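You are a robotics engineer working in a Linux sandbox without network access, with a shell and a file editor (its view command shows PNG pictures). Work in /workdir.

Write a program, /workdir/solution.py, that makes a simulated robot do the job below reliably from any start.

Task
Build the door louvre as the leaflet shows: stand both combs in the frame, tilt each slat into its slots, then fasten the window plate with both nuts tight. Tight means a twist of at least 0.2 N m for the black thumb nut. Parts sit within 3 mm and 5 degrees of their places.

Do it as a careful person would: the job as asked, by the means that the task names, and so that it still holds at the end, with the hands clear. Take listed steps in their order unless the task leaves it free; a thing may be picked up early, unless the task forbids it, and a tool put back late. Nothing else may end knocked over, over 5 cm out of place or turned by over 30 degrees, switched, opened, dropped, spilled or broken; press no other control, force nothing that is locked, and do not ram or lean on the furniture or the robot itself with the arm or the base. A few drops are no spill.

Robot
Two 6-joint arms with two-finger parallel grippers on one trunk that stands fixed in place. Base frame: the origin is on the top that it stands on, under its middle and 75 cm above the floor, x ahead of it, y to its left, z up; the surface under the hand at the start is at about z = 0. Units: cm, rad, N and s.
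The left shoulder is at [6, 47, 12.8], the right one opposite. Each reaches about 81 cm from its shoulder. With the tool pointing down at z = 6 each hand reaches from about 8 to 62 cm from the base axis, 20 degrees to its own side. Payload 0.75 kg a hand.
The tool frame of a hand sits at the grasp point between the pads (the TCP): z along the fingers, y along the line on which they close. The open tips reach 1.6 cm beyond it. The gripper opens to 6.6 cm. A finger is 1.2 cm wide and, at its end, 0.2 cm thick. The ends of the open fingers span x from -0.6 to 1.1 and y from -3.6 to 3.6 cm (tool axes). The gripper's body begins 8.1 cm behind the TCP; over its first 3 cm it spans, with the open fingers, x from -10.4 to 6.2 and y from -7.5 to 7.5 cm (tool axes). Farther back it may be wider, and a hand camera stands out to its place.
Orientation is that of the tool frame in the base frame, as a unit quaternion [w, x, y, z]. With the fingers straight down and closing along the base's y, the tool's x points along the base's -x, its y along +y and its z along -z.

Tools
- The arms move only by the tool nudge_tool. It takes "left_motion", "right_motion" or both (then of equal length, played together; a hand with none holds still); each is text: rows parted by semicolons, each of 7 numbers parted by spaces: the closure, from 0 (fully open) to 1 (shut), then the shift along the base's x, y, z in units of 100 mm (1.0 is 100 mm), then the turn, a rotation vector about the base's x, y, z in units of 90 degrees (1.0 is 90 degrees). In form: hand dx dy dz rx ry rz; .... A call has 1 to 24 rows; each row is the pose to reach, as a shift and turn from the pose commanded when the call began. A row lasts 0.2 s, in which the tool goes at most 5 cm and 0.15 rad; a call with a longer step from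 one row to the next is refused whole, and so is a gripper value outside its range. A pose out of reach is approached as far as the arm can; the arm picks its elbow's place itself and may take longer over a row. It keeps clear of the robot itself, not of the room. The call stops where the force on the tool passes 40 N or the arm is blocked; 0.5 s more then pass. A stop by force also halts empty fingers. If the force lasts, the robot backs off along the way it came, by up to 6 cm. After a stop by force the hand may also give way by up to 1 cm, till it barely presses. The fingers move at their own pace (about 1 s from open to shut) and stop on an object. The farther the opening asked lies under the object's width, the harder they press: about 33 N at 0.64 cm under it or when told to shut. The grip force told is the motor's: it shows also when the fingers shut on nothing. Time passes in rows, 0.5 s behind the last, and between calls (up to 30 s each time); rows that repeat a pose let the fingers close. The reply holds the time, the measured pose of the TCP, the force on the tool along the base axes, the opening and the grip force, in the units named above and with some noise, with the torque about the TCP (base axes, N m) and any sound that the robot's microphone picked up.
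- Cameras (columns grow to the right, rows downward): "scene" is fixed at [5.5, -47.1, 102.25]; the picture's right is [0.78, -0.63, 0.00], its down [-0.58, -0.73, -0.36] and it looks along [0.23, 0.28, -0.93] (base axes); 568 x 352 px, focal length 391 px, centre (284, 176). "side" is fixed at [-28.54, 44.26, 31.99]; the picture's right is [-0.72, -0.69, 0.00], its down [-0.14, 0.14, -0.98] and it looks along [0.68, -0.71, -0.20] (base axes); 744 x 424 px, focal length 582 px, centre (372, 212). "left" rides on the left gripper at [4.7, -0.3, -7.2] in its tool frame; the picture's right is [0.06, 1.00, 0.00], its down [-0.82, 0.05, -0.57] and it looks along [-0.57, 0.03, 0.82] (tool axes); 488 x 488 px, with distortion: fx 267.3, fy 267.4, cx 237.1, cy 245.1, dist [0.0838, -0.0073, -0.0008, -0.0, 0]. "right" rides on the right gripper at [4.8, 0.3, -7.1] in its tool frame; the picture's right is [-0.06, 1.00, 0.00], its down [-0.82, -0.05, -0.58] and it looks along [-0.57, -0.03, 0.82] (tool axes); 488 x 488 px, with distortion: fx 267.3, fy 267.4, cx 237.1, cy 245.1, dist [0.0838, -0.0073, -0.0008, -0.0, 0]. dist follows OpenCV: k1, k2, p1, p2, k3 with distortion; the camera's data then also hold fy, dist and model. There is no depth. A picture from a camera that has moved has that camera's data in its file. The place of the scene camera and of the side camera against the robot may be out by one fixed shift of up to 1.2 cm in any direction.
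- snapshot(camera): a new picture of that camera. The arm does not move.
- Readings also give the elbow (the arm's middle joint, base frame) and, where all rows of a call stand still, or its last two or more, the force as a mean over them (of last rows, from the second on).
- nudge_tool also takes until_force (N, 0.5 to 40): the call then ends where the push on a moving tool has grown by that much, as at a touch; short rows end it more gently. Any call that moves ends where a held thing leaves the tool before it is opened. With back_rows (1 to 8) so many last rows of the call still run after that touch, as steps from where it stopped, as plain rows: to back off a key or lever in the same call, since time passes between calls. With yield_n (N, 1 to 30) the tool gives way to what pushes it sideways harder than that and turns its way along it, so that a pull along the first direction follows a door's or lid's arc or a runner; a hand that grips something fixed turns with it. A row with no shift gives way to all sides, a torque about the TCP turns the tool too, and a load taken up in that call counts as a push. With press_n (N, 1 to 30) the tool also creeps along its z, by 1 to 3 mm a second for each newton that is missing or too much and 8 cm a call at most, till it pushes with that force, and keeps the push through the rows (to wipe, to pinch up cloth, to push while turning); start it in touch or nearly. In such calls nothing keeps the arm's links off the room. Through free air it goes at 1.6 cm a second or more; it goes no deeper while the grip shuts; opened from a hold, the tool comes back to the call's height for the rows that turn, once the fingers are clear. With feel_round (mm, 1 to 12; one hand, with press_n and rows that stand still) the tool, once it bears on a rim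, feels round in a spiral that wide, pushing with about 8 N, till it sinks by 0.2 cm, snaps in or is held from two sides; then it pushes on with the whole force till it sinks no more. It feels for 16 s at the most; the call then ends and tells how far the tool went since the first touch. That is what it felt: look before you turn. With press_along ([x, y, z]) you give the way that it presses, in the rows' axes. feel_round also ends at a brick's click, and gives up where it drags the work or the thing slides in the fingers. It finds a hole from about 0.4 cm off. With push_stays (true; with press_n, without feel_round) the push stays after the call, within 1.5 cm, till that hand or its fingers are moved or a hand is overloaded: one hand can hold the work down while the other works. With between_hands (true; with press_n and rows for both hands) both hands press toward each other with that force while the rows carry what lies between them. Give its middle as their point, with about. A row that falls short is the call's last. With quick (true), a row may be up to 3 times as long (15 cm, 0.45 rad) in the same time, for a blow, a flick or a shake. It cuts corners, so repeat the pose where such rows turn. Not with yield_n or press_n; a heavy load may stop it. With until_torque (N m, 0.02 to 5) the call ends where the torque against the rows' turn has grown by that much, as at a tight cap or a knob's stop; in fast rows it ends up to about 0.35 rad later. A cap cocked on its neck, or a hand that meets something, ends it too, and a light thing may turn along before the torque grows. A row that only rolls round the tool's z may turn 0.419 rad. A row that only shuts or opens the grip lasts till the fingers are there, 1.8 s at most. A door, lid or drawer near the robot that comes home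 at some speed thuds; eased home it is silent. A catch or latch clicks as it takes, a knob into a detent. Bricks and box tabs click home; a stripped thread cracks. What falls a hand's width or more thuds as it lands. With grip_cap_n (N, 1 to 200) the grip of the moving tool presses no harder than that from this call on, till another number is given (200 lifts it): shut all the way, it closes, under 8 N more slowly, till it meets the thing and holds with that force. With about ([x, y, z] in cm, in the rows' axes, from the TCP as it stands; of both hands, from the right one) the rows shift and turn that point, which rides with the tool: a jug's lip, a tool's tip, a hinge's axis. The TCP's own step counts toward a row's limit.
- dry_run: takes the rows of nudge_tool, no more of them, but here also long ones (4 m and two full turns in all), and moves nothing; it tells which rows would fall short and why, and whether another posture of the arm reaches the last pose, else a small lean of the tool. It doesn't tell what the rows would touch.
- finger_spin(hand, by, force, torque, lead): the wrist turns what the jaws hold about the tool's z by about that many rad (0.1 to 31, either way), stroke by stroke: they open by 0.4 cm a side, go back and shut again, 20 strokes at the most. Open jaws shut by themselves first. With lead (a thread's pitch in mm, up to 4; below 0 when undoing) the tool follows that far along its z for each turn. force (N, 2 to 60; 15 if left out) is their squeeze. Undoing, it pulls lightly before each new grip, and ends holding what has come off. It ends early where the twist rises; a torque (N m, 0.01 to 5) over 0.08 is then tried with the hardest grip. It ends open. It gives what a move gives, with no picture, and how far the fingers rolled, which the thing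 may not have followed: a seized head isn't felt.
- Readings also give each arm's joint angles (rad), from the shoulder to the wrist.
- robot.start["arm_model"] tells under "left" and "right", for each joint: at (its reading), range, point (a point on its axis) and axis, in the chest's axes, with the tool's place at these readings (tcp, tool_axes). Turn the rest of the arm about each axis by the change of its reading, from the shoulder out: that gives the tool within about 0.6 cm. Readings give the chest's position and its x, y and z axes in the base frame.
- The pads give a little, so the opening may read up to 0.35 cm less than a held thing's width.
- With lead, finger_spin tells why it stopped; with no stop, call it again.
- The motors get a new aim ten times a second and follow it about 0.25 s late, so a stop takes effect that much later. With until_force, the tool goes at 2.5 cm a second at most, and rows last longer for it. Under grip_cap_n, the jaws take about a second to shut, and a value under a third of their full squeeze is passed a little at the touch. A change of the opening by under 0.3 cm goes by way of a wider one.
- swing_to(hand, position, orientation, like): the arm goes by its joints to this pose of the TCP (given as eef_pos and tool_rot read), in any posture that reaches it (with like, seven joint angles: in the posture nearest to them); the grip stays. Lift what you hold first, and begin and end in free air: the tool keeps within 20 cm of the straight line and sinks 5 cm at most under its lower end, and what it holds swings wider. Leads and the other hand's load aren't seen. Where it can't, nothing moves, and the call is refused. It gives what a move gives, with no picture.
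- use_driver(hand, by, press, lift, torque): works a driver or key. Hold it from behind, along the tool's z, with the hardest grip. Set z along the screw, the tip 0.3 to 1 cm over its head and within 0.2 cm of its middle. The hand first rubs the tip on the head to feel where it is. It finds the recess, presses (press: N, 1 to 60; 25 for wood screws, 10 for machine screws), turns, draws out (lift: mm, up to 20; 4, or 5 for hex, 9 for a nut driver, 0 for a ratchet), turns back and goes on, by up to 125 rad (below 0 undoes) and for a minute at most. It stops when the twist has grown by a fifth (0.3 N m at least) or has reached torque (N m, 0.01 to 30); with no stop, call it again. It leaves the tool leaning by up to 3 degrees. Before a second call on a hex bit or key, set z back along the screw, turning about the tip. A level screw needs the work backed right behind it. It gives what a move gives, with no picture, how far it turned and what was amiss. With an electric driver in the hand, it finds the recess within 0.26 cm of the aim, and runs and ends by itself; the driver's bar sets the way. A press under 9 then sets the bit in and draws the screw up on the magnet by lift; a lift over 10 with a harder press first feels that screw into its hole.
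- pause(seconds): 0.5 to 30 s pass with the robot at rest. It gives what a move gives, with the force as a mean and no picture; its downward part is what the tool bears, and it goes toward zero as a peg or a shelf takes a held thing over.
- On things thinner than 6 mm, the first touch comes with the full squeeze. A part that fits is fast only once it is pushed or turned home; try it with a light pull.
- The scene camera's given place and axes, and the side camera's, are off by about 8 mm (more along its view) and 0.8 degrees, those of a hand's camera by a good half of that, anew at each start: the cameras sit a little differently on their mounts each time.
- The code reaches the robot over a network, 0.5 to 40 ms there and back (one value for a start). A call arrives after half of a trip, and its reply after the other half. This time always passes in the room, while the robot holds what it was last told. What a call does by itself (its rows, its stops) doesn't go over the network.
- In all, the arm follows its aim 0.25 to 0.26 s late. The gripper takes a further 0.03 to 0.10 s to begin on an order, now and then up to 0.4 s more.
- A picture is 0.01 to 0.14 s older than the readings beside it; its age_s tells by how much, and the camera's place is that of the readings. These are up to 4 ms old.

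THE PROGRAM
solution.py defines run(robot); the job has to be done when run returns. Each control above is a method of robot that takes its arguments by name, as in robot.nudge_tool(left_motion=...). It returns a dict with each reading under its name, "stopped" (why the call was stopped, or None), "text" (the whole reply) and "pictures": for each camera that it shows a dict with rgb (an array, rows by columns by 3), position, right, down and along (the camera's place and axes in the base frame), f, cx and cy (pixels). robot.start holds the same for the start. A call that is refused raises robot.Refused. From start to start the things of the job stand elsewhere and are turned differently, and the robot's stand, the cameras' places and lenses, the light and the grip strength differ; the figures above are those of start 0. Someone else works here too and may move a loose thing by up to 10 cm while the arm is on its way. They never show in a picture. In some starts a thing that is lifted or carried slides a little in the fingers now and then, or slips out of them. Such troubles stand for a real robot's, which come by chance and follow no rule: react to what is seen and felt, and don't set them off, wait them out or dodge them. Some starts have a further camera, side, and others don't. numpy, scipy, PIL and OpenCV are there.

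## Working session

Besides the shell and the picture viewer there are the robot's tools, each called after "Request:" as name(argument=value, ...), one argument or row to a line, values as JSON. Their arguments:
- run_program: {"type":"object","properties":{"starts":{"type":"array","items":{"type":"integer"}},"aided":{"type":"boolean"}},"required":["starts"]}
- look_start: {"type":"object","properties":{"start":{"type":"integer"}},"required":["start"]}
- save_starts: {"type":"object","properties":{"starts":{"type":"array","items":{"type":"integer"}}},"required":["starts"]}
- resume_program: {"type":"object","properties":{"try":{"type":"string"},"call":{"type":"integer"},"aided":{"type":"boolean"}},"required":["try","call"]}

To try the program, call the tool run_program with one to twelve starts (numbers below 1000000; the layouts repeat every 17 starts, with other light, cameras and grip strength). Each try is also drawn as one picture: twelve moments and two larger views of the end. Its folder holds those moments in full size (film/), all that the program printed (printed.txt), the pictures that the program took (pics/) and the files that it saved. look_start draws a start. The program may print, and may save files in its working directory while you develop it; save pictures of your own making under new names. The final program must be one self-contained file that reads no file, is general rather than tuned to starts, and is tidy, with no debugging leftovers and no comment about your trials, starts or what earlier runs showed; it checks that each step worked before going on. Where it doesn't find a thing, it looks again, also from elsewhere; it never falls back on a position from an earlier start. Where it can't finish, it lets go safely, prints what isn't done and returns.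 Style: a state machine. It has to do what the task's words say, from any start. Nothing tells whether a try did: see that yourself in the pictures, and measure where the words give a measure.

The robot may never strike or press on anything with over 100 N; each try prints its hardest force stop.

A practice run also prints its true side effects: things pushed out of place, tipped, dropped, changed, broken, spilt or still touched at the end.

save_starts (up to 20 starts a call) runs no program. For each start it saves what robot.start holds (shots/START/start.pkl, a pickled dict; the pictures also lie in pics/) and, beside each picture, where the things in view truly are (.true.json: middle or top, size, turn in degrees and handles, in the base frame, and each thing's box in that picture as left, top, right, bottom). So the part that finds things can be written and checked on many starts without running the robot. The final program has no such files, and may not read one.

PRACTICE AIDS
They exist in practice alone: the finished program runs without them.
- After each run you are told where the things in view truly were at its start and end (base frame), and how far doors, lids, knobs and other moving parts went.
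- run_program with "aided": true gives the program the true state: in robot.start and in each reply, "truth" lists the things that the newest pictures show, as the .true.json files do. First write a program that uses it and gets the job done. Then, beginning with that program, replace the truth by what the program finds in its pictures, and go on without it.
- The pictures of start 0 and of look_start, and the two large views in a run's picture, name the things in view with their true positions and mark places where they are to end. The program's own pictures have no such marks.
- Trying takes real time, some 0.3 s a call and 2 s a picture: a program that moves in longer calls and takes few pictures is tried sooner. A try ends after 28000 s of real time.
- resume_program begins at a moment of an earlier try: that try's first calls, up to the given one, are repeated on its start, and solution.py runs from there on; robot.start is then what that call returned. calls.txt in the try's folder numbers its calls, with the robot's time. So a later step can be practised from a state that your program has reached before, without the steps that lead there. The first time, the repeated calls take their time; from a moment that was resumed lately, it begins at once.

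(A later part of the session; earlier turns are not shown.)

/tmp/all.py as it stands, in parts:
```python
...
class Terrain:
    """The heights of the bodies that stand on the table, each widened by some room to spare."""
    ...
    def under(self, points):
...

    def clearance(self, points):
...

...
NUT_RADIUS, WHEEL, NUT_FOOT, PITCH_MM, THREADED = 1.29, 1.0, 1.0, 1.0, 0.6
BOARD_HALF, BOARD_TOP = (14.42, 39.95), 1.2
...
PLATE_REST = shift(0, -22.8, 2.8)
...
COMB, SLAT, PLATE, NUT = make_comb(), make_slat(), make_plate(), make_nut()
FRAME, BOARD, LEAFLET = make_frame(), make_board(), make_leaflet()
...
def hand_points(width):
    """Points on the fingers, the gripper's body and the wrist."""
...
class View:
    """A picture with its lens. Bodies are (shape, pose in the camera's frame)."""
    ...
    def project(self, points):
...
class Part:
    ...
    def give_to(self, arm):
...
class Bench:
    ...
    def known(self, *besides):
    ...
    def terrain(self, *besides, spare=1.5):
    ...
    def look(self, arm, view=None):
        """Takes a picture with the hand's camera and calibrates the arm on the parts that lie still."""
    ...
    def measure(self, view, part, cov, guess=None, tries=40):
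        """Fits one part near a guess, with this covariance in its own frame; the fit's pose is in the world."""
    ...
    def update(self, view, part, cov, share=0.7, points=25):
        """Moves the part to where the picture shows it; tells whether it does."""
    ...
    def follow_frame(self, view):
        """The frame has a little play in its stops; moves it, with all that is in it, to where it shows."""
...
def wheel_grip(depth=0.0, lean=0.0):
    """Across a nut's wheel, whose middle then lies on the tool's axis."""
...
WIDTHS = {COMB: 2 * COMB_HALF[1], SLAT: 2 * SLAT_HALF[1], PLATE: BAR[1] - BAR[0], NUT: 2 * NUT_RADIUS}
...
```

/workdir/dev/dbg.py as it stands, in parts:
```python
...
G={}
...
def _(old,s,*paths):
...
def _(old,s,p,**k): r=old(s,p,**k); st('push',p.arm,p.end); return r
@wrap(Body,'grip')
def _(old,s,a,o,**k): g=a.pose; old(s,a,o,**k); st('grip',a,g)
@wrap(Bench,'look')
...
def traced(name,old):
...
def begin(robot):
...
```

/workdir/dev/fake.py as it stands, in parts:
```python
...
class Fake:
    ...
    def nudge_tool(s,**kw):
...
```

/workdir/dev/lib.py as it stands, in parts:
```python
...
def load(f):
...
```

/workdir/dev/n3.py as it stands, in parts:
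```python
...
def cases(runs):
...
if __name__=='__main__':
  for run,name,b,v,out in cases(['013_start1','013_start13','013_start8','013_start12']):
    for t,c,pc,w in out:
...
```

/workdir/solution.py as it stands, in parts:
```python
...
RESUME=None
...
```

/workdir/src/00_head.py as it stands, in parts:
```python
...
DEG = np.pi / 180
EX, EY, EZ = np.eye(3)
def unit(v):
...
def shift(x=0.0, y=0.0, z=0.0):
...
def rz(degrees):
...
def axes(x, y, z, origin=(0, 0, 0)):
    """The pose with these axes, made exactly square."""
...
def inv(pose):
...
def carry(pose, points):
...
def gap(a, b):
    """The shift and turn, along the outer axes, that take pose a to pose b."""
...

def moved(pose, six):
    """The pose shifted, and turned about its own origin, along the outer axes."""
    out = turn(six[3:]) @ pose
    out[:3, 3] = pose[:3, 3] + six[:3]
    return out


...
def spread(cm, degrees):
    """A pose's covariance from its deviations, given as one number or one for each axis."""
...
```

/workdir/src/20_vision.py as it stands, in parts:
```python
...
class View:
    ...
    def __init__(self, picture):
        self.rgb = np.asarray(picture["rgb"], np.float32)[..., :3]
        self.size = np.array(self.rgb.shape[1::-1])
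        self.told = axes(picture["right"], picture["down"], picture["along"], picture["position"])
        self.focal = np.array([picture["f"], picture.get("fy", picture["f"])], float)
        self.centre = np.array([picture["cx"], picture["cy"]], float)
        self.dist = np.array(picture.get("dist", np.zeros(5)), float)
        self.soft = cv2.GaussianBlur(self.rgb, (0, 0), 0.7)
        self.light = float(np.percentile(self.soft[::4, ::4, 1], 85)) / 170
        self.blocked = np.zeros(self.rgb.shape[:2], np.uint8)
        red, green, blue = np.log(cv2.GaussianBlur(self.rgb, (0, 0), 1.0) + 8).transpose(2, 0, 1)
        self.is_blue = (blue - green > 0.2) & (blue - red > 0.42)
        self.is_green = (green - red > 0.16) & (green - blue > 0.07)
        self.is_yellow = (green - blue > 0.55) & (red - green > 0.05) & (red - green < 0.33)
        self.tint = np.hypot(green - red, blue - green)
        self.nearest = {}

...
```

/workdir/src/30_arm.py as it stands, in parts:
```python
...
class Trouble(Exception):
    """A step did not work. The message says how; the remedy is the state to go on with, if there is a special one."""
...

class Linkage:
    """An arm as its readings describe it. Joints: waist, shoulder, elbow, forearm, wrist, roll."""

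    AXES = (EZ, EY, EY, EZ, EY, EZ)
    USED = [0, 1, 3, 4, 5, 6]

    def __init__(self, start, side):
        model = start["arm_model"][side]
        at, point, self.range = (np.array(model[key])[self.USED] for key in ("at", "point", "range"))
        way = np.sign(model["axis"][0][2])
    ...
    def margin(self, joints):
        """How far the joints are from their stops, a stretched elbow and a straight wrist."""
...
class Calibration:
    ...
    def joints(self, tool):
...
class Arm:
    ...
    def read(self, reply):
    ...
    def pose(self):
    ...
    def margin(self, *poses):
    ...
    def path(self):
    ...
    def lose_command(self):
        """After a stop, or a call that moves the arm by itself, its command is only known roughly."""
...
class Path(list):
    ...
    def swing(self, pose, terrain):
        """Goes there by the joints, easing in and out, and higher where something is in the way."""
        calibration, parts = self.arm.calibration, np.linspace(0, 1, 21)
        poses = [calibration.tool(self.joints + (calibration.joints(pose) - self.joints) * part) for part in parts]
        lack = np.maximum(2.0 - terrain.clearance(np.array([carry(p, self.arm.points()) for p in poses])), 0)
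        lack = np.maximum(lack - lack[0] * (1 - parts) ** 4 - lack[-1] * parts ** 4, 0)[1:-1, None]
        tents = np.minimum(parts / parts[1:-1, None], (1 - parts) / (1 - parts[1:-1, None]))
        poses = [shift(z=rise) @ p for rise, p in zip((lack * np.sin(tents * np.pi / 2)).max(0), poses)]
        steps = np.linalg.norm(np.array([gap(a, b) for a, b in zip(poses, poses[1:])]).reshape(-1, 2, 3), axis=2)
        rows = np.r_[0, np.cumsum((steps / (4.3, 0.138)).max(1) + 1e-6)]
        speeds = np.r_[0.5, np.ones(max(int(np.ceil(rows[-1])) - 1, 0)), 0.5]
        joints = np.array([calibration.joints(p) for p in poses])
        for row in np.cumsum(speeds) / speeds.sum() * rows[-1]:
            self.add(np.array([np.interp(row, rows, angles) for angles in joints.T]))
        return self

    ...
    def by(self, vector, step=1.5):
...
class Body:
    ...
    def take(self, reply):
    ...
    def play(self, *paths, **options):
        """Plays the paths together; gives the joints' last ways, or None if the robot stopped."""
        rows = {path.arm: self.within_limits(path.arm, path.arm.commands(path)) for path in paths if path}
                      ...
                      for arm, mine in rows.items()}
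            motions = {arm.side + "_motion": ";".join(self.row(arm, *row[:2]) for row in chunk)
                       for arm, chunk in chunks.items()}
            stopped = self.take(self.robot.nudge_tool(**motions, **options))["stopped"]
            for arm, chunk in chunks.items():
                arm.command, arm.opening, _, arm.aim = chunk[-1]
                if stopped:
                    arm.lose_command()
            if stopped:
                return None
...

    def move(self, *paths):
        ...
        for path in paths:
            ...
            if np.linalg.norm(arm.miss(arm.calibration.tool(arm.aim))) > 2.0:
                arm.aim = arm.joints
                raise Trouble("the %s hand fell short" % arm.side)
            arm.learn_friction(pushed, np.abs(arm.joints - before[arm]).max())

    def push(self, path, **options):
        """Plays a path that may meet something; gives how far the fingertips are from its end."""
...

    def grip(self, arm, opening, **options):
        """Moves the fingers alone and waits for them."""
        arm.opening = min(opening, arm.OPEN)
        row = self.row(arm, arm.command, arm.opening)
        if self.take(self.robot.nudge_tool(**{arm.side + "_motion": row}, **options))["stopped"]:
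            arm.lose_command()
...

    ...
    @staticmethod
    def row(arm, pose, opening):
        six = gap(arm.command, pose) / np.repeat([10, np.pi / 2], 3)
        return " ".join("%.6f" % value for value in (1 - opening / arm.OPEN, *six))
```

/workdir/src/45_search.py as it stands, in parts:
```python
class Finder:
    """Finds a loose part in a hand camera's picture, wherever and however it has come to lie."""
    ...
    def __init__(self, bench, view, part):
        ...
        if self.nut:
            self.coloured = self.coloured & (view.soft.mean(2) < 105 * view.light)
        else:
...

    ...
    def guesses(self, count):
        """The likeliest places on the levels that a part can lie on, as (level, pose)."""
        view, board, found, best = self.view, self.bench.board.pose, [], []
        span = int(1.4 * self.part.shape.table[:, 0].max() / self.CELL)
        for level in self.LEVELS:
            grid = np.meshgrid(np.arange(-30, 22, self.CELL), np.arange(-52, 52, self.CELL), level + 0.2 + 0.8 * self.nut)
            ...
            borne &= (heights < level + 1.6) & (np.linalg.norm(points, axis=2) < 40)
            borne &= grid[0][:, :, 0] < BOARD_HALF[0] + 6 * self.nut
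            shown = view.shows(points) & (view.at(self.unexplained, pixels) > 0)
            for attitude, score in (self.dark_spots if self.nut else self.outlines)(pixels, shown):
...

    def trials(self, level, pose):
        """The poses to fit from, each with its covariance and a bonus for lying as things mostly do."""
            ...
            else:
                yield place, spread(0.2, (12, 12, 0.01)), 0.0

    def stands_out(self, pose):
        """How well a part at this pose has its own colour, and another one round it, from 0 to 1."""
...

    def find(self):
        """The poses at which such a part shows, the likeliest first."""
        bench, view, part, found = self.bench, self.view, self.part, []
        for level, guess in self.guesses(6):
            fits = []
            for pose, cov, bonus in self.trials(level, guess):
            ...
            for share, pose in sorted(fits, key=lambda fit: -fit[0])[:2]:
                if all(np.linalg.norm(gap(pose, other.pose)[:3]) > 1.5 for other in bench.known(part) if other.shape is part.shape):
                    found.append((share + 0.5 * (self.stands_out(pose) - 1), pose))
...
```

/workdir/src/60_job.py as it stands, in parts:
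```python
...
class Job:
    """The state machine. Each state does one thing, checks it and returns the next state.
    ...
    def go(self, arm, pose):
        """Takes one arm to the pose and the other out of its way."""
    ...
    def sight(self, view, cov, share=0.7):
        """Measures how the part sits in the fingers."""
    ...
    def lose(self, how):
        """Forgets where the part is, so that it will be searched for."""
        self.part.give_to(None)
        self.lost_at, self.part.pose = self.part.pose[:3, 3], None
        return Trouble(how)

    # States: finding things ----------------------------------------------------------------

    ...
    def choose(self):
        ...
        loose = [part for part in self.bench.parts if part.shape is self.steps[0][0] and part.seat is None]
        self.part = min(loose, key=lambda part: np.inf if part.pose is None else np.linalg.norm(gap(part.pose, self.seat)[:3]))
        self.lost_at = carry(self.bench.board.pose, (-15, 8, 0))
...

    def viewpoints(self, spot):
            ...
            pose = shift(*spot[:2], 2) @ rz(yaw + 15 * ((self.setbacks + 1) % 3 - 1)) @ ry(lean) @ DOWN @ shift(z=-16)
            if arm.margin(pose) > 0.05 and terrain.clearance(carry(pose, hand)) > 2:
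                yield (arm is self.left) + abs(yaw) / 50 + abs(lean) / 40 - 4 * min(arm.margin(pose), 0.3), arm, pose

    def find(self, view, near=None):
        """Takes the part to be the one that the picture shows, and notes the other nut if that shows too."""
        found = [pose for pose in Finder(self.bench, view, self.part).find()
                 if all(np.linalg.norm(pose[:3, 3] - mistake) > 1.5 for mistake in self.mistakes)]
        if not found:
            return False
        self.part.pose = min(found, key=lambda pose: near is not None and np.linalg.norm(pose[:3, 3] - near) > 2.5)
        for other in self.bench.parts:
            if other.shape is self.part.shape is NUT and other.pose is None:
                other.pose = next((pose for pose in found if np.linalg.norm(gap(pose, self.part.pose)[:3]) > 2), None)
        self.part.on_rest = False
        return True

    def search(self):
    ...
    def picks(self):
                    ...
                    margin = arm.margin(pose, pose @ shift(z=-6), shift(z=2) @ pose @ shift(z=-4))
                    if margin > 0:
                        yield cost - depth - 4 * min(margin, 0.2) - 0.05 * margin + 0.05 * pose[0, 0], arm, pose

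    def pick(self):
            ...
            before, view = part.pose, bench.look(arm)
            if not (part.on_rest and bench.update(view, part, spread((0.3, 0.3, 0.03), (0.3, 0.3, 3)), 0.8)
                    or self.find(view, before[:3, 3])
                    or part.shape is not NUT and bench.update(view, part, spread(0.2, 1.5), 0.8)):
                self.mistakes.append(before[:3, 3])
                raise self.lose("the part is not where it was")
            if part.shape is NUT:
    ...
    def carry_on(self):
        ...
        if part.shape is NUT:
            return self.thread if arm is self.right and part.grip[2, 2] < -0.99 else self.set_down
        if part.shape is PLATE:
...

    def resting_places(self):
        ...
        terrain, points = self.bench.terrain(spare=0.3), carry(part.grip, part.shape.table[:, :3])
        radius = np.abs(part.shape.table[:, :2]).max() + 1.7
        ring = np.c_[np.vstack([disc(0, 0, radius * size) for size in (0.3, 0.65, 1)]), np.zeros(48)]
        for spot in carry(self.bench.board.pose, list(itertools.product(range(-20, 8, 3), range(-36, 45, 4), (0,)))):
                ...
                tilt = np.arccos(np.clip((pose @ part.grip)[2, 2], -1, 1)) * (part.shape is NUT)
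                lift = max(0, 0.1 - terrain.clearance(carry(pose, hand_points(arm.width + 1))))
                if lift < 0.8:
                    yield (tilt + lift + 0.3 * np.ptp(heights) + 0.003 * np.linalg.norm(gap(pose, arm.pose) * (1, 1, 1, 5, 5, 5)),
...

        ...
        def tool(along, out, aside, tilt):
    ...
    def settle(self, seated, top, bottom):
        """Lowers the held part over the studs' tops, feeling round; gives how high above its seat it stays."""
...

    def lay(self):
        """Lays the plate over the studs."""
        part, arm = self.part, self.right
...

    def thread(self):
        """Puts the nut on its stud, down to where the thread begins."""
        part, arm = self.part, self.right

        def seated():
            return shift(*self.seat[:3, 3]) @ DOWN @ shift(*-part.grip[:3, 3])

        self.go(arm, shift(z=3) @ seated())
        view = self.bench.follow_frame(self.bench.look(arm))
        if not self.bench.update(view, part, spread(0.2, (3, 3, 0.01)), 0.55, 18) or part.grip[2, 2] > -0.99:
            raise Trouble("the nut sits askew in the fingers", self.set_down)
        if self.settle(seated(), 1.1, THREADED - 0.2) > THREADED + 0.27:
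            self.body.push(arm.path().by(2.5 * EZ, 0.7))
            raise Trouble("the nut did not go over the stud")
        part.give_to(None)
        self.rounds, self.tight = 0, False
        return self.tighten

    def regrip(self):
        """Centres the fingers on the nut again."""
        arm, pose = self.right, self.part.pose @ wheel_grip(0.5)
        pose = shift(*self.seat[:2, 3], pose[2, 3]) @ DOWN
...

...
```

View /workdir/v/a.png

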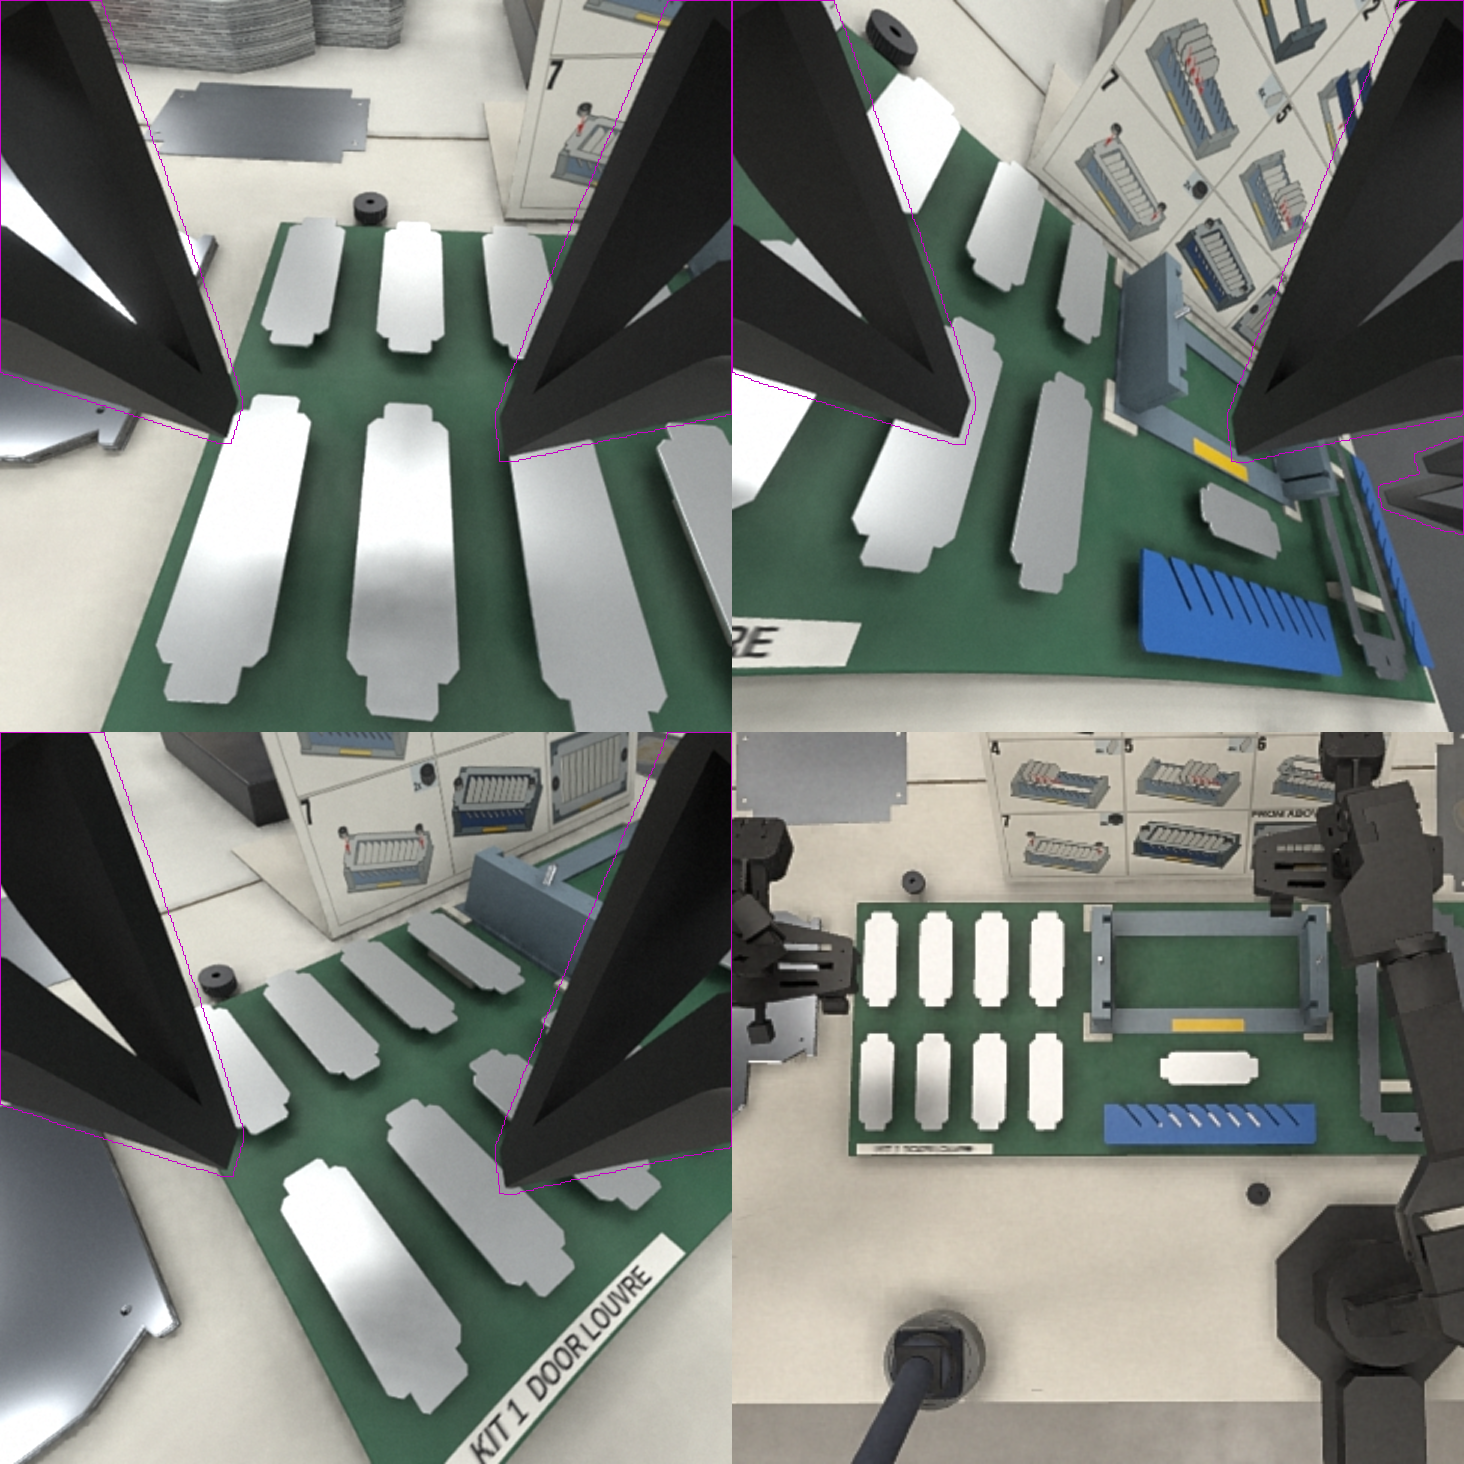

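```bash
cd /workdir; cp -r src /tmp/src_bak1; python3 - <<'E'
def sub(f,a,b,n=1):
    s=open(f).read(); assert s.count(a)>=1,(f,a); assert n==0 or s.count(a)==n,(f,a,s.count(a)); open(f,'w').write(s.replace(a,b))
A='src/30_arm.py'
sub(A,'''class Linkage:
''','''def crowding(points):
    """How far ahead these points have to move to keep clear of the robot's mast and the arms' bases."""
    lack = 0
    for x, y, radius, height in ((0, 0, 8, 99), (6, 47, 12, 22), (6, -47, 12, 22)):
        depth = np.sqrt(np.maximum(radius ** 2 - (points[..., 1] - y) ** 2, 0))
        inside = (depth > 0) & (points[..., 2] < height)
        lack = np.maximum(lack, (inside * (x + depth - points[..., 0])).max(-1))
    return lack


class Linkage:
''')
sub(A,'''        """Goes there by the joints, easing in and out, and higher where something is in the way."""
        calibration, parts = self.arm.calibration, np.linspace(0, 1, 21)
        poses = [calibration.tool(self.joints + (calibration.joints(pose) - self.joints) * part) for part in parts]
        lack = np.maximum(2.0 - terrain.clearance(np.array([carry(p, self.arm.points()) for p in poses])), 0)
        lack = np.maximum(lack - lack[0] * (1 - parts) ** 4 - lack[-1] * parts ** 4, 0)[1:-1, None]
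        tents = np.minimum(parts / parts[1:-1, None], (1 - parts) / (1 - parts[1:-1, None]))
        poses = [shift(z=rise) @ p for rise, p in zip((lack * np.sin(tents * np.pi / 2)).max(0), poses)]
''','''        """Goes there by the joints, easing in and out, and farther ahead or higher where something is in the way."""
        calibration, parts, points = self.arm.calibration, np.linspace(0, 1, 21), self.arm.points()
        change = calibration.joints(pose) - self.joints
        poses = [calibration.tool(self.joints + change * part) for part in parts]
        tents = np.minimum(parts / parts[1:-1, None], (1 - parts) / (1 - parts[1:-1, None]))
        for way, need in ((EX, crowding), (EZ, lambda cloud: 2.0 - terrain.clearance(cloud))):
            lack = np.maximum(need(np.array([carry(p, points) for p in poses])), 0)
            lack = np.maximum(lack - lack[0] * (1 - parts) ** 4 - lack[-1] * parts ** 4, 0)
            bulge = (lack[1:-1, None] * np.sin(tents * np.pi / 2)).max(0)
            poses = [shift(*way * size) @ p for size, p in zip(bulge, poses)]
''')
sub(A,'''            motions = {arm.side + "_motion": ";".join(self.row(arm, *row[:2]) for row in chunk)
                       for arm, chunk in chunks.items()}
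            stopped = self.take(self.robot.nudge_tool(**motions, **options))["stopped"]
''','''            motions = {arm.side + "_motion": self.motion(arm, chunk) for arm, chunk in chunks.items()}
            reply = self.take(self.robot.nudge_tool(**motions, **options))
            stopped = reply["stopped"] or "out of reach" in reply["text"]
''')
sub(A,'''                arm.aim = arm.joints
                raise Trouble("the %s hand fell short" % arm.side)''','''                arm.lose_command()
                raise Trouble("the %s hand fell short" % arm.side)''')
sub(A,'''        row = self.row(arm, arm.command, arm.opening)
        if self.take(self.robot.nudge_tool(**{arm.side + "_motion": row}, **options))["stopped"]:''','''        motion = self.motion(arm, [(arm.command, arm.opening)])
        if self.take(self.robot.nudge_tool(**{arm.side + "_motion": motion}))["stopped"]:''')
sub(A,"def grip(self, arm, opening, **options):","def grip(self, arm, opening):")
sub(A,'''    def row(arm, pose, opening):
        six = gap(arm.command, pose) / np.repeat([10, np.pi / 2], 3)
        return " ".join("%.6f" % value for value in (1 - opening / arm.OPEN, *six))''','''    def motion(arm, rows):
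        """The rows as nudge_tool takes them, with turns that run on past half a circle."""
        lines, last = [], np.zeros(3)
        for pose, opening, *_ in rows:
            step, spin = gap(arm.command, pose).reshape(2, 3)
            last = min(spin, spin - 2 * np.pi * unit(spin), key=lambda option: np.linalg.norm(option - last))
            lines.append(" ".join("%.6f" % value for value in (1 - opening / arm.OPEN, *step / 10, *last / (90 * DEG))))
        return ";".join(lines)''')
J='src/60_job.py'
sub(J,'''            if arm.margin(pose) > 0.05 and terrain.clearance(carry(pose, hand)) > 2:''','''            cloud = carry(pose, hand)
            if arm.margin(pose) > 0.05 and terrain.clearance(cloud) > 2 and not crowding(cloud):''')
sub(J,'''    def find(self, view, near=None):
        """Takes the part to be the one that the picture shows, and notes the other nut if that shows too."""
        found = [pose for pose in Finder(self.bench, view, self.part).find()
                 if all(np.linalg.norm(pose[:3, 3] - mistake) > 1.5 for mistake in self.mistakes)]
        if not found:
            return False
        self.part.pose = min(found, key=lambda pose: near is not None and np.linalg.norm(pose[:3, 3] - near) > 2.5)
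        for other in self.bench.parts:
            if other.shape is self.part.shape is NUT and other.pose is None:
                other.pose = next((pose for pose in found if np.linalg.norm(gap(pose, self.part.pose)[:3]) > 2), None)
        self.part.on_rest = False
        return True
''','''    def find(self, view):
        """Finds the part in the picture, where it was if it shows there, and notes the other nut if that shows too."""
        part, bench = self.part, self.bench
        found = [pose for pose in Finder(bench, view, part).find()
                 if sum(distance(pose, mistake) < 1.5 for mistake in self.mistakes) < 2]
        near = [pose for pose in found if part.pose is not None and distance(pose, part.pose) < 2.5]
        if not near and part.pose is not None and bench.update(view, part, spread(0.25, 3), 0.77):
            near = [part.pose]
        if not near + found:
            return False
        part.pose, part.on_rest = (near + found)[0], False
        for other in bench.parts:
            if other.shape is part.shape is NUT and other.pose is None:
                other.pose = next((pose for pose in found if distance(pose, part.pose) > 2.2), None)
        return True
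''')
sub(J,'''            if not (part.on_rest and bench.update(view, part, spread((0.3, 0.3, 0.03), (0.3, 0.3, 3)), 0.8)
                    or self.find(view, before[:3, 3])
                    or part.shape is not NUT and bench.update(view, part, spread(0.2, 1.5), 0.8)):
                self.mistakes.append(before[:3, 3])
''','''            resting = part.on_rest and bench.update(view, part, spread((0.3, 0.3, 0.03), (0.3, 0.3, 3)), 0.8)
            if not resting and not self.find(view):
                self.mistakes.append(before)
''')
sub(J,'''                    if margin > 0:
                        yield cost - depth - 4 * min(margin, 0.2) - 0.05 * margin + 0.05 * pose[0, 0], arm, pose''','''                    cost += 1.5 * max(crowding(carry(pose @ shift(z=-back), hand)) for back in (0, 6))
                    if margin > 0:
                        yield cost - depth - 4 * min(margin, 0.2) - 0.05 * margin + 0.05 * pose[0, 0], arm, pose''')
sub(J,"part.grip[2, 2] < -0.99 else","part.grip[2, 2] < -0.75 else")
sub(J,'''                lift = max(0, 0.1 - terrain.clearance(carry(pose, hand_points(arm.width + 1))))
                if lift < 0.8:''','''                cloud = carry(pose, hand)
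                lift = max(0, 0.1 - terrain.clearance(cloud))
                if lift < 0.8 and not crowding(cloud):''')
sub(J,'''        radius = np.abs(part.shape.table[:, :2]).max() + 1.7
''','''        hand, radius = hand_points(arm.width + 1), np.abs(part.shape.table[:, :2]).max() + 1.7
''')
s=open(J).read(); a=s.index('    def thread(self):'); b=s.index('    def regrip(self):')
s=s[:a]+'''    def thread(self):
        """Puts the nut on its stud, down to where the thread begins, and lets go."""
        part, arm = self.part, self.right
        axis = unit(part.grip[:3, 2] * (1, 0, 1))
        part.grip = axes(np.cross(EY, axis), EY, axis, part.grip[:3, 3] * (1, 0, 1))
        seats = [shift(*self.seat[:3, 3]) @ rz(yaw) for yaw in sorted(range(-150, 181, 30), key=abs)]
        seat = max(seats, key=lambda seat: min(arm.margin(seat @ inv(part.grip)), 0.25))
        self.go(arm, shift(z=3) @ seat @ inv(part.grip))
        view = self.bench.follow_frame(self.bench.look(arm))
        self.sight(view, spread((0.25, 0.1, 0.25), (1.5, 10, 0.01)), 0.55)
        if part.grip[2, 2] > -0.7:
            raise Trouble("the nut sits askew in the fingers", self.set_down)
        seat[:3, 3] = self.seat[:3, 3]
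        if self.settle(seat @ inv(part.grip), 1.1, THREADED - 0.45) > THREADED + 0.27:
            self.body.push(arm.path().by(2.5 * EZ, 0.7))
            raise Trouble("the nut did not go over the stud")
        self.release()
        self.rounds, self.tight = 0, False
        return self.check

'''+s[b:]
open(J,'w').write(s)
sub(J,'''        part.give_to(None)
        self.body.grip(arm, WIDTHS[PLATE] + 1.0)
        self.body.push(arm.path().by(3 * EZ, 1.0))
        return self.check
''','''        self.release()
        return self.check
''')
sub(J,'''    def lay(self):
''','''    def release(self):
        self.part.give_to(None)
        self.body.grip(self.right, WIDTHS[self.part.shape] + 1.0)
        self.body.push(self.right.path().by(3 * EZ, 1.0))

    def lay(self):
''')
sub(J,"wheel_grip(0.5)","wheel_grip(0.3)")
sub(J,"np.linalg.norm(gap(part.pose, self.seat)[:3])","distance(part.pose, self.seat)",2)
sub('src/00_head.py','''def moved(pose, six):''','''def distance(a, b):
    return np.linalg.norm(b[:3, 3] - a[:3, 3])


def moved(pose, six):''')
S='src/45_search.py'
sub(S,"< 105 * view.light","< 88 * view.light")
sub(S,'''                if all(np.linalg.norm(gap(pose, other.pose)[:3]) > 1.5 for other in bench.known(part) if other.shape is part.shape):''','''                if all(distance(pose, other.pose) > 1.5 + 0.7 * self.nut for other in alike):''')
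sub(S,'''part, found = self.bench, self.view, self.part, []
''','''part, found = self.bench, self.view, self.part, []
        alike = [other for other in bench.known(part) if other.shape is part.shape]
''')
sub(S,"yield place, spread(0.2, (12, 12, 0.01)), 0.0","yield place, spread(0.27, (12, 12, 0.01)), 0.0")
sub('dev/dbg.py','def _(old,s,a,o,**k): g=a.pose; old(s,a,o,**k)','def _(old,s,a,o): g=a.pose; old(s,a,o)')
E
cat > dev/e6.py <<'E'
# plate and nuts only, no spinning
Job.regrip=traced('regrip',lambda s:s.done)
def run(robot):
    job,state=begin(robot)
    if not RESUME: job.steps=job.steps[11:]
    job.PATIENCE=5
    job.run(state); print('END',G['r'].n,G['r'].clock,time.time()-G['r'].t0)
E
cd dev; cat > n7.py <<'E'
from n3 import *
for run,name,b,v,out in cases(['013_start1','013_start13','013_start8','013_start12']):
    if name[-1]=='l' and not out: continue
    P=[q for q in b.parts if q.shape is NUT and q.seat is None]
    for q in P: q.pose=None
    F=Finder(b,v,P[0]); F.find()
    tr=[(t['tilt'],max([(round(m,2),int(np.degrees(np.arccos(min(1,p[2,2]))))) for m,p in F.merits if np.linalg.norm(p[:3,3]-c)<1.2],default=None)) for t,c,pc,w in out]
    fp=[(round(m,2),np.round(p[:3,3])) for m,p in F.merits if m>.65 and all(np.linalg.norm(p[:3,3]-c)>1.2 for t,c,pc,w in out)]
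    if tr or fp: print(run,name,tr,'FP',fp[:2])
E
time python3 n7.py
```

```text
013_start1 v007r [] FP [(np.float64(0.8), array([ 40., -56.,   3.])), (np.float64(0.76), array([ 39., -53.,   4.]))]
013_start1 v013r [] FP [(np.float64(0.7), array([ 40., -53.,   4.]))]
013_start1 v031r [(22, (np.float64(0.89), 24)), (0, (np.float64(1.03), 0))] FP [(np.float64(0.69), array([ 36., -26.,   2.]))]
013_start1 v033r [(0, (np.float64(0.89), 0))] FP []
013_start1 v058r [(22, (np.float64(0.78), 18))] FP []
013_start1 v060r [(22, (np.float64(0.79), 15))] FP []
013_start1 v062r [(22, (np.float64(0.86), 35))] FP []
013_start1 v070r [] FP [(np.float64(0.77), array([20., -1.,  1.])), (np.float64(0.75), array([20., -1.,  1.]))]
013_start1 v080r [] FP [(np.float64(0.74), array([ 42., -51.,   3.])), (np.float64(0.74), array([ 42., -51.,   3.]))]
013_start1 v094r [] FP [(np.float64(0.8), array([ 42., -51.,   3.])), (np.float64(0.8), array([ 42., -43.,   3.]))]
013_start1 v108r [] FP [(np.float64(0.7), array([ 42., -50.,   3.])), (np.float64(0.7), array([ 42., -50.,   3.]))]
013_start1 v122r [(22, (np.float64(0.8), 0))] FP []
013_start13 v007r [] FP [(np.float64(0.66), array([ 38., -55.,   3.]))]
013_start13 v013r [] FP [(np.float64(0.76), array([ 38., -52.,   4.]))]
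013_start13 v031r [(50, (np.float64(0.87), 50)), (27, (np.float64(0.9), 28))] FP [(np.float64(0.72), array([ 34., -24.,   3.]))]
013_start13 v033r [(50, (np.float64(0.62), 50)), (27, (np.float64(0.82), 27))] FP []
013_start13 v049r [(50, None)] FP []
013_start13 v051r [(50, (np.float64(0.89), 49))] FP [(np.float64(0.68), array([19., -3.,  2.])), (np.float64(0.68), array([ 34., -23.,   3.]))]
013_start13 v053r [(50, (np.float64(0.87), 50))] FP []
013_start13 v071r [] FP [(np.float64(0.78), array([ 40., -42.,   3.])), (np.float64(0.73), array([ 40., -42.,   3.]))]
013_start13 v085r [] FP [(np.float64(0.76), array([ 40., -50.,   3.])), (np.float64(0.74), array([ 40., -50.,   3.]))]
013_start13 v102r [] FP [(np.float64(0.73), array([ 40., -42.,   3.])), (np.float64(0.69), array([ 40., -42.,   2.]))]
013_start13 v119r [] FP [(np.float64(0.69), array([ 40., -42.,   3.])), (np.float64(0.66), array([ 40., -42.,   3.]))]
013_start8 v007r [] FP [(np.float64(0.77), array([ 40., -56.,   4.])), (np.float64(0.73), array([ 37., -56.,   4.]))]
013_start8 v029r [] FP [(np.float64(0.68), array([ 41., -18.,   8.]))]
013_start8 v031r [(0, (np.float64(0.87), 0))] FP []
013_start8 v033r [(0, (np.float64(0.94), 0))] FP []
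013_start8 v049r [] FP [(np.float64(0.72), array([ 44., -15.,   7.])), (np.float64(0.71), array([ 44., -15.,   8.]))]
013_start8 v057r [(90, (np.float64(0.88), 89))] FP []
013_start8 v059r [(90, (np.float64(0.55), 29))] FP []
013_start12 v006l [(0, (np.float64(0.9), 0))] FP [(np.float64(0.77), array([50.,  5.,  2.])), (np.float64(0.7), array([50.,  5.,  2.]))]
013_start12 v007r [] FP [(np.float64(0.69), array([ 39., -57.,   4.])), (np.float64(0.67), array([ 38., -57.,   4.]))]
013_start12 v009l [(0, (np.float64(0.96), 0))] FP []
013_start12 v010r [] FP [(np.float64(0.65), array([43., -6.,  2.]))]
013_start12 v012l [(0, (np.float64(0.81), 0))] FP [(np.float64(0.65), array([ 52., -12.,   4.]))]
013_start12 v032r [(0, (np.float64(0.92), 0))] FP []
013_start12 v034r [(0, (np.float64(0.92), 0))] FP []
real	7m8.651s
user	7m7.106s
sys	0m0.263s
```

```bash
cd /workdir/dev; cat > n8.py <<'E'
from n3 import *
def stat(v,w):
    r,g,b=np.log(cv2.GaussianBlur(v.rgb,(0,0),1.0)+8).transpose(2,0,1); bright=v.soft[...,1]>np.percentile(v.soft[...,1],75)
    return 'warm %.2f (p90 %.2f) ref %.2f dark %.0f'%(np.median((r-b)[w]),np.percentile((r-b)[w],90),np.median((r-b)[bright]),np.median(v.soft.mean(2)[w])/v.light)
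for run,name,b,v,out in cases(['013_start1','013_start13','013_start8','013_start12']):
    for t,c,pc,w in out: print('nut',run,name,stat(v,w))
    if (run[4:],name) in (('start1','v080r'),('start1','v094r'),('start13','v071r'),('start13','v085r')):
        for y in (-5,0,5):
            pc=carry(inv(v.camera)@b.board.pose@PLATE_REST,(6.3,y,-.9)); x,y=v.project(pc).astype(int); print('   block',stat(v,(slice(y-2,y+3),slice(x-2,x+3))))
for n in range(17):
    S=pickle.load(open('/workdir/shots/%d/start.pkl'%n,'rb'))
    for cam in ('left','right'):
        v=View(S['pictures'][cam])
        for t in json.load(open('/workdir/shots/%d/pics/000_%s.true.json'%(n,cam)))['things']:
            if 'nut' in t['name'] and 'box' in t:
                l,tp,r,bt=t['box']; x,y=(l+r)//2,(tp+bt)//2
                if 10<x<478 and 10<y<478: print(n,cam,stat(v,(slice(y-4,y+5),slice(x-4,x+5))))
E
python3 n8.py
```

```text
nut 013_start1 v031r warm 0.00 (p90 0.02) ref 0.13 dark 65
nut 013_start1 v031r warm 0.02 (p90 0.11) ref 0.13 dark 22
nut 013_start1 v033r warm 0.00 (p90 0.07) ref 0.13 dark 52
nut 013_start1 v058r warm 0.00 (p90 0.09) ref 0.13 dark 45
nut 013_start1 v060r warm 0.02 (p90 0.10) ref 0.13 dark 45
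nut 013_start1 v062r warm 0.02 (p90 0.09) ref 0.13 dark 55
   block warm 0.13 (p90 0.14) ref 0.13 dark 83
   block warm 0.14 (p90 0.15) ref 0.13 dark 76
   block warm 0.13 (p90 0.14) ref 0.13 dark 73
   block warm 0.14 (p90 0.15) ref 0.12 dark 79
   block warm 0.14 (p90 0.15) ref 0.12 dark 74
   block warm 0.13 (p90 0.14) ref 0.12 dark 68
nut 013_start1 v122r warm 0.02 (p90 0.10) ref 0.13 dark 52
nut 013_start13 v031r warm -0.04 (p90 -0.02) ref 0.08 dark 44
nut 013_start13 v031r warm -0.06 (p90 -0.05) ref 0.08 dark 58
nut 013_start13 v033r warm -0.05 (p90 0.00) ref 0.08 dark 37
nut 013_start13 v033r warm -0.06 (p90 -0.00) ref 0.08 dark 35
nut 013_start13 v049r warm -0.04 (p90 -0.03) ref 0.08 dark 63
nut 013_start13 v051r warm -0.04 (p90 -0.02) ref 0.08 dark 38
nut 013_start13 v053r warm -0.06 (p90 -0.04) ref 0.08 dark 35
   block warm 0.08 (p90 0.09) ref 0.08 dark 85
   block warm 0.10 (p90 0.10) ref 0.08 dark 79
   block warm 0.09 (p90 0.10) ref 0.08 dark 75
   block warm 0.09 (p90 0.09) ref 0.08 dark 81
   block warm 0.09 (p90 0.10) ref 0.08 dark 80
   block warm 0.08 (p90 0.09) ref 0.08 dark 70
nut 013_start8 v031r warm -0.03 (p90 0.01) ref 0.09 dark 53
nut 013_start8 v033r warm -0.04 (p90 0.00) ref 0.09 dark 56
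nut 013_start8 v057r warm -0.04 (p90 0.03) ref 0.09 dark 49
nut 013_start8 v059r warm -0.00 (p90 0.02) ref 0.09 dark 37
nut 013_start12 v006l warm -0.02 (p90 -0.02) ref 0.04 dark 70
nut 013_start12 v009l warm -0.03 (p90 -0.02) ref 0.05 dark 53
nut 013_start12 v012l warm -0.02 (p90 -0.02) ref 0.06 dark 77
nut 013_start12 v032r warm -0.14 (p90 -0.12) ref 0.02 dark 36
nut 013_start12 v034r warm -0.10 (p90 -0.08) ref 0.02 dark 57
3 right warm -0.04 (p90 -0.03) ref 0.10 dark 23
4 right warm -0.07 (p90 -0.06) ref 0.08 dark 20
7 right warm -0.14 (p90 -0.10) ref 0.01 dark 26
11 right warm -0.13 (p90 -0.11) ref 0.03 dark 35
12 left warm -0.06 (p90 -0.05) ref 0.05 dark 55
```

```bash
cd /workdir; python3 - <<'E'
def sub(f,a,b,n=1):
    s=open(f).read(); assert s.count(a)>=1,(f,a); assert n==0 or s.count(a)==n,(f,a,s.count(a)); open(f,'w').write(s.replace(a,b))
sub('src/20_vision.py','''        self.is_yellow = (green - blue > 0.55) & (red - green > 0.05) & (red - green < 0.33)
        self.tint = np.hypot(green - red, blue - green)
''','''        grey, warmth = self.soft.mean(2) / self.light, red - blue
        colder_than_table = warmth < np.percentile(warmth[grey > np.percentile(grey, 70)], 70) - 0.05
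        self.is_black = (grey < 50) | ((grey < 100) & colder_than_table)
''')
sub('src/45_search.py',"self.coloured = self.coloured & (view.soft.mean(2) < 88 * view.light)","self.coloured = self.coloured & view.is_black")
E
grep -n "is_yellow\|tint" src/*.py; cd dev; nproc; sed -i "s/for run,name,b,v,out in cases(\[.*\]):/for run,name,b,v,out in cases([sys.argv[1]]):/; s/round(m,2)/float(round(m,2))/g" n7.py
for r in 013_start1 013_start13 013_start8 013_start12; do OMP_NUM_THREADS=1 OPENBLAS_NUM_THREADS=1 python3 n7.py $r > /tmp/n7_$r.txt 2>&1 & sleep 2; done; wait; cat /tmp/n7_*.txt
```

```text
2
013_start1 v031r [(22, (0.89, 22)), (0, (1.01, 0))] FP []
013_start1 v033r [(0, (0.87, 0))] FP []
013_start1 v058r [(22, (0.78, 19))] FP []
013_start1 v060r [(22, (0.84, 27))] FP []
013_start1 v062r [(22, (0.83, 35))] FP []
013_start1 v070r [] FP [(0.77, array([21., -1.,  1.])), (0.75, array([21., -1.,  1.]))]
013_start1 v122r [(22, (0.78, 0))] FP []
013_start12 v006l [(0, (0.89, 0))] FP [(0.75, array([50.,  5.,  2.])), (0.68, array([50.,  5.,  2.]))]
013_start12 v009l [(0, (0.96, 0))] FP []
013_start12 v010r [] FP [(0.65, array([43., -6.,  2.]))]
013_start12 v012l [(0, (0.87, 0))] FP [(0.65, array([51.,  6.,  2.]))]
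013_start12 v032r [(0, (0.92, 0))] FP []
013_start12 v034r [(0, (0.9, 0))] FP []
013_start13 v031r [(50, (0.87, 50)), (27, (0.9, 27))] FP []
013_start13 v033r [(50, (0.62, 50)), (27, (0.83, 28))] FP []
013_start13 v049r [(50, (0.75, 45))] FP []
013_start13 v051r [(50, (0.89, 49))] FP [(0.68, array([19., -3.,  2.]))]
013_start13 v053r [(50, (0.87, 50))] FP []
013_start13 v055r [] FP [(0.7, array([52., -4.,  4.]))]
013_start8 v031r [(0, (0.87, 0))] FP []
013_start8 v033r [(0, (0.92, 0))] FP []
013_start8 v049r [] FP [(0.73, array([ 54., -10.,   4.]))]
013_start8 v057r [(90, (0.5, 136))] FP [(0.67, array([ 40., -18.,   7.]))]
013_start8 v059r [(90, (0.69, 32))] FP []
```

```bash
cd /workdir; python3 - <<'E'
def sub(f,a,b,n=1):
    s=open(f).read(); assert s.count(a)>=1,(f,a); assert n==0 or s.count(a)==n,(f,a,s.count(a)); open(f,'w').write(s.replace(a,b))
S='src/45_search.py'
s=open(S).read(); a=s.index('    def find(self):')
s=s[:a]+'''    def attempt(self, pose, cov, bonus):
        """Fits the part from this pose; gives the share of its edges that agree, and the trial to go on with."""
        fit = self.bench.measure(self.view, self.part, cov, pose, 20)
        return fit.matched.sum() / max(fit.visible.sum(), 0.22 * len(self.part.shape.table)) + bonus, fit.pose, cov, bonus

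    def find(self):
        """The poses at which such a part shows, the likeliest first."""
        alike, found = [other for other in self.bench.known(self.part) if other.shape is self.part.shape], []
        for level, guess in self.guesses(6):
            fits = [self.attempt(*trial) for trial in self.trials(level, guess)]
            for count in (6, 3, 2):
                fits = sorted((fit for fit in fits if fit[0] > 0.4), key=lambda fit: -fit[0])[:count]
                fits = [max(fit, self.attempt(*fit[1:]), key=lambda fit: fit[0]) for fit in fits]
            found += [(share + 0.5 * (self.stands_out(pose) - 1), pose) for share, pose, *_ in fits
                      if all(distance(pose, other.pose) > 1.5 + 0.7 * self.nut for other in alike)]
        self.merits = sorted(found, key=lambda fit: -fit[0])
        return [pose for merit, pose in self.merits if merit > 0.73]
'''
open(S,'w').write(s)
sub(S,'''            borne &= grid[0][:, :, 0] < BOARD_HALF[0] + 6 * self.nut
''','''            borne &= (grid[0][:, :, 0] < BOARD_HALF[0] + 6 * self.nut) & (leaflet.under(ground) == 0)
''')
sub(S,'''        span = int(1.4 * self.part.shape.table[:, 0].max() / self.CELL)
''','''        span, leaflet = int(1.4 * self.part.shape.table[:, 0].max() / self.CELL), Terrain([(LEAFLET, board)], 0)
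''')
E
cd dev; cat > par.sh <<'E'
export OMP_NUM_THREADS=1 OPENBLAS_NUM_THREADS=1
s=$1; shift; rm -f /tmp/par_*.txt
for r in "$@"; do python3 $s $r > /tmp/par_$r.txt 2>&1 & sleep 2; done; wait; cat /tmp/par_*.txt
E
time bash par.sh n7.py 013_start1 013_start13 013_start8 013_start12
```

```text
013_start1 v031r [(22, (0.89, 22)), (0, (1.01, 0))] FP []
013_start1 v033r [(0, (0.87, 0))] FP []
013_start1 v058r [(22, (0.79, 19))] FP []
013_start1 v060r [(22, (0.85, 29))] FP []
013_start1 v062r [(22, (0.86, 36))] FP []
013_start1 v070r [] FP [(0.77, array([21., -1.,  1.])), (0.75, array([21., -1.,  1.]))]
013_start1 v104r [] FP [(0.68, array([ 42., -15.,   7.]))]
013_start1 v108r [] FP [(0.69, array([ 40., -38.,   7.]))]
013_start1 v122r [(22, (0.84, 36))] FP []
013_start12 v006l [(0, (0.89, 0))] FP [(0.82, array([50.,  5.,  2.])), (0.71, array([50.,  5.,  2.]))]
013_start12 v009l [(0, (0.96, 0))] FP []
013_start12 v012l [(0, (0.87, 0))] FP [(0.67, array([50.,  6.,  2.])), (0.65, array([51.,  6.,  2.]))]
013_start12 v032r [(0, (0.92, 0))] FP []
013_start12 v034r [(0, (0.9, 0))] FP []
013_start13 v031r [(50, (0.87, 50)), (27, (0.9, 27))] FP []
013_start13 v033r [(50, (0.66, 54)), (27, (0.85, 26))] FP []
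013_start13 v049r [(50, (0.79, 46))] FP []
013_start13 v051r [(50, (0.89, 49))] FP []
013_start13 v053r [(50, (0.89, 50))] FP []
013_start13 v119r [] FP [(0.7, array([ 36., -22.,   8.])), (0.7, array([ 36., -23.,   8.]))]
013_start8 v010r [] FP [(0.65, array([45., -8.,  4.]))]
013_start8 v031r [(0, (0.87, 0))] FP [(0.67, array([ 48., -13.,   7.]))]
013_start8 v033r [(0, (0.92, 0))] FP []
013_start8 v057r [(90, (0.81, 89))] FP [(0.7, array([ 40., -18.,   7.]))]
013_start8 v059r [(90, (0.92, 91))] FP []
real	3m16.929s
user	6m7.424s
sys	0m1.157s
```

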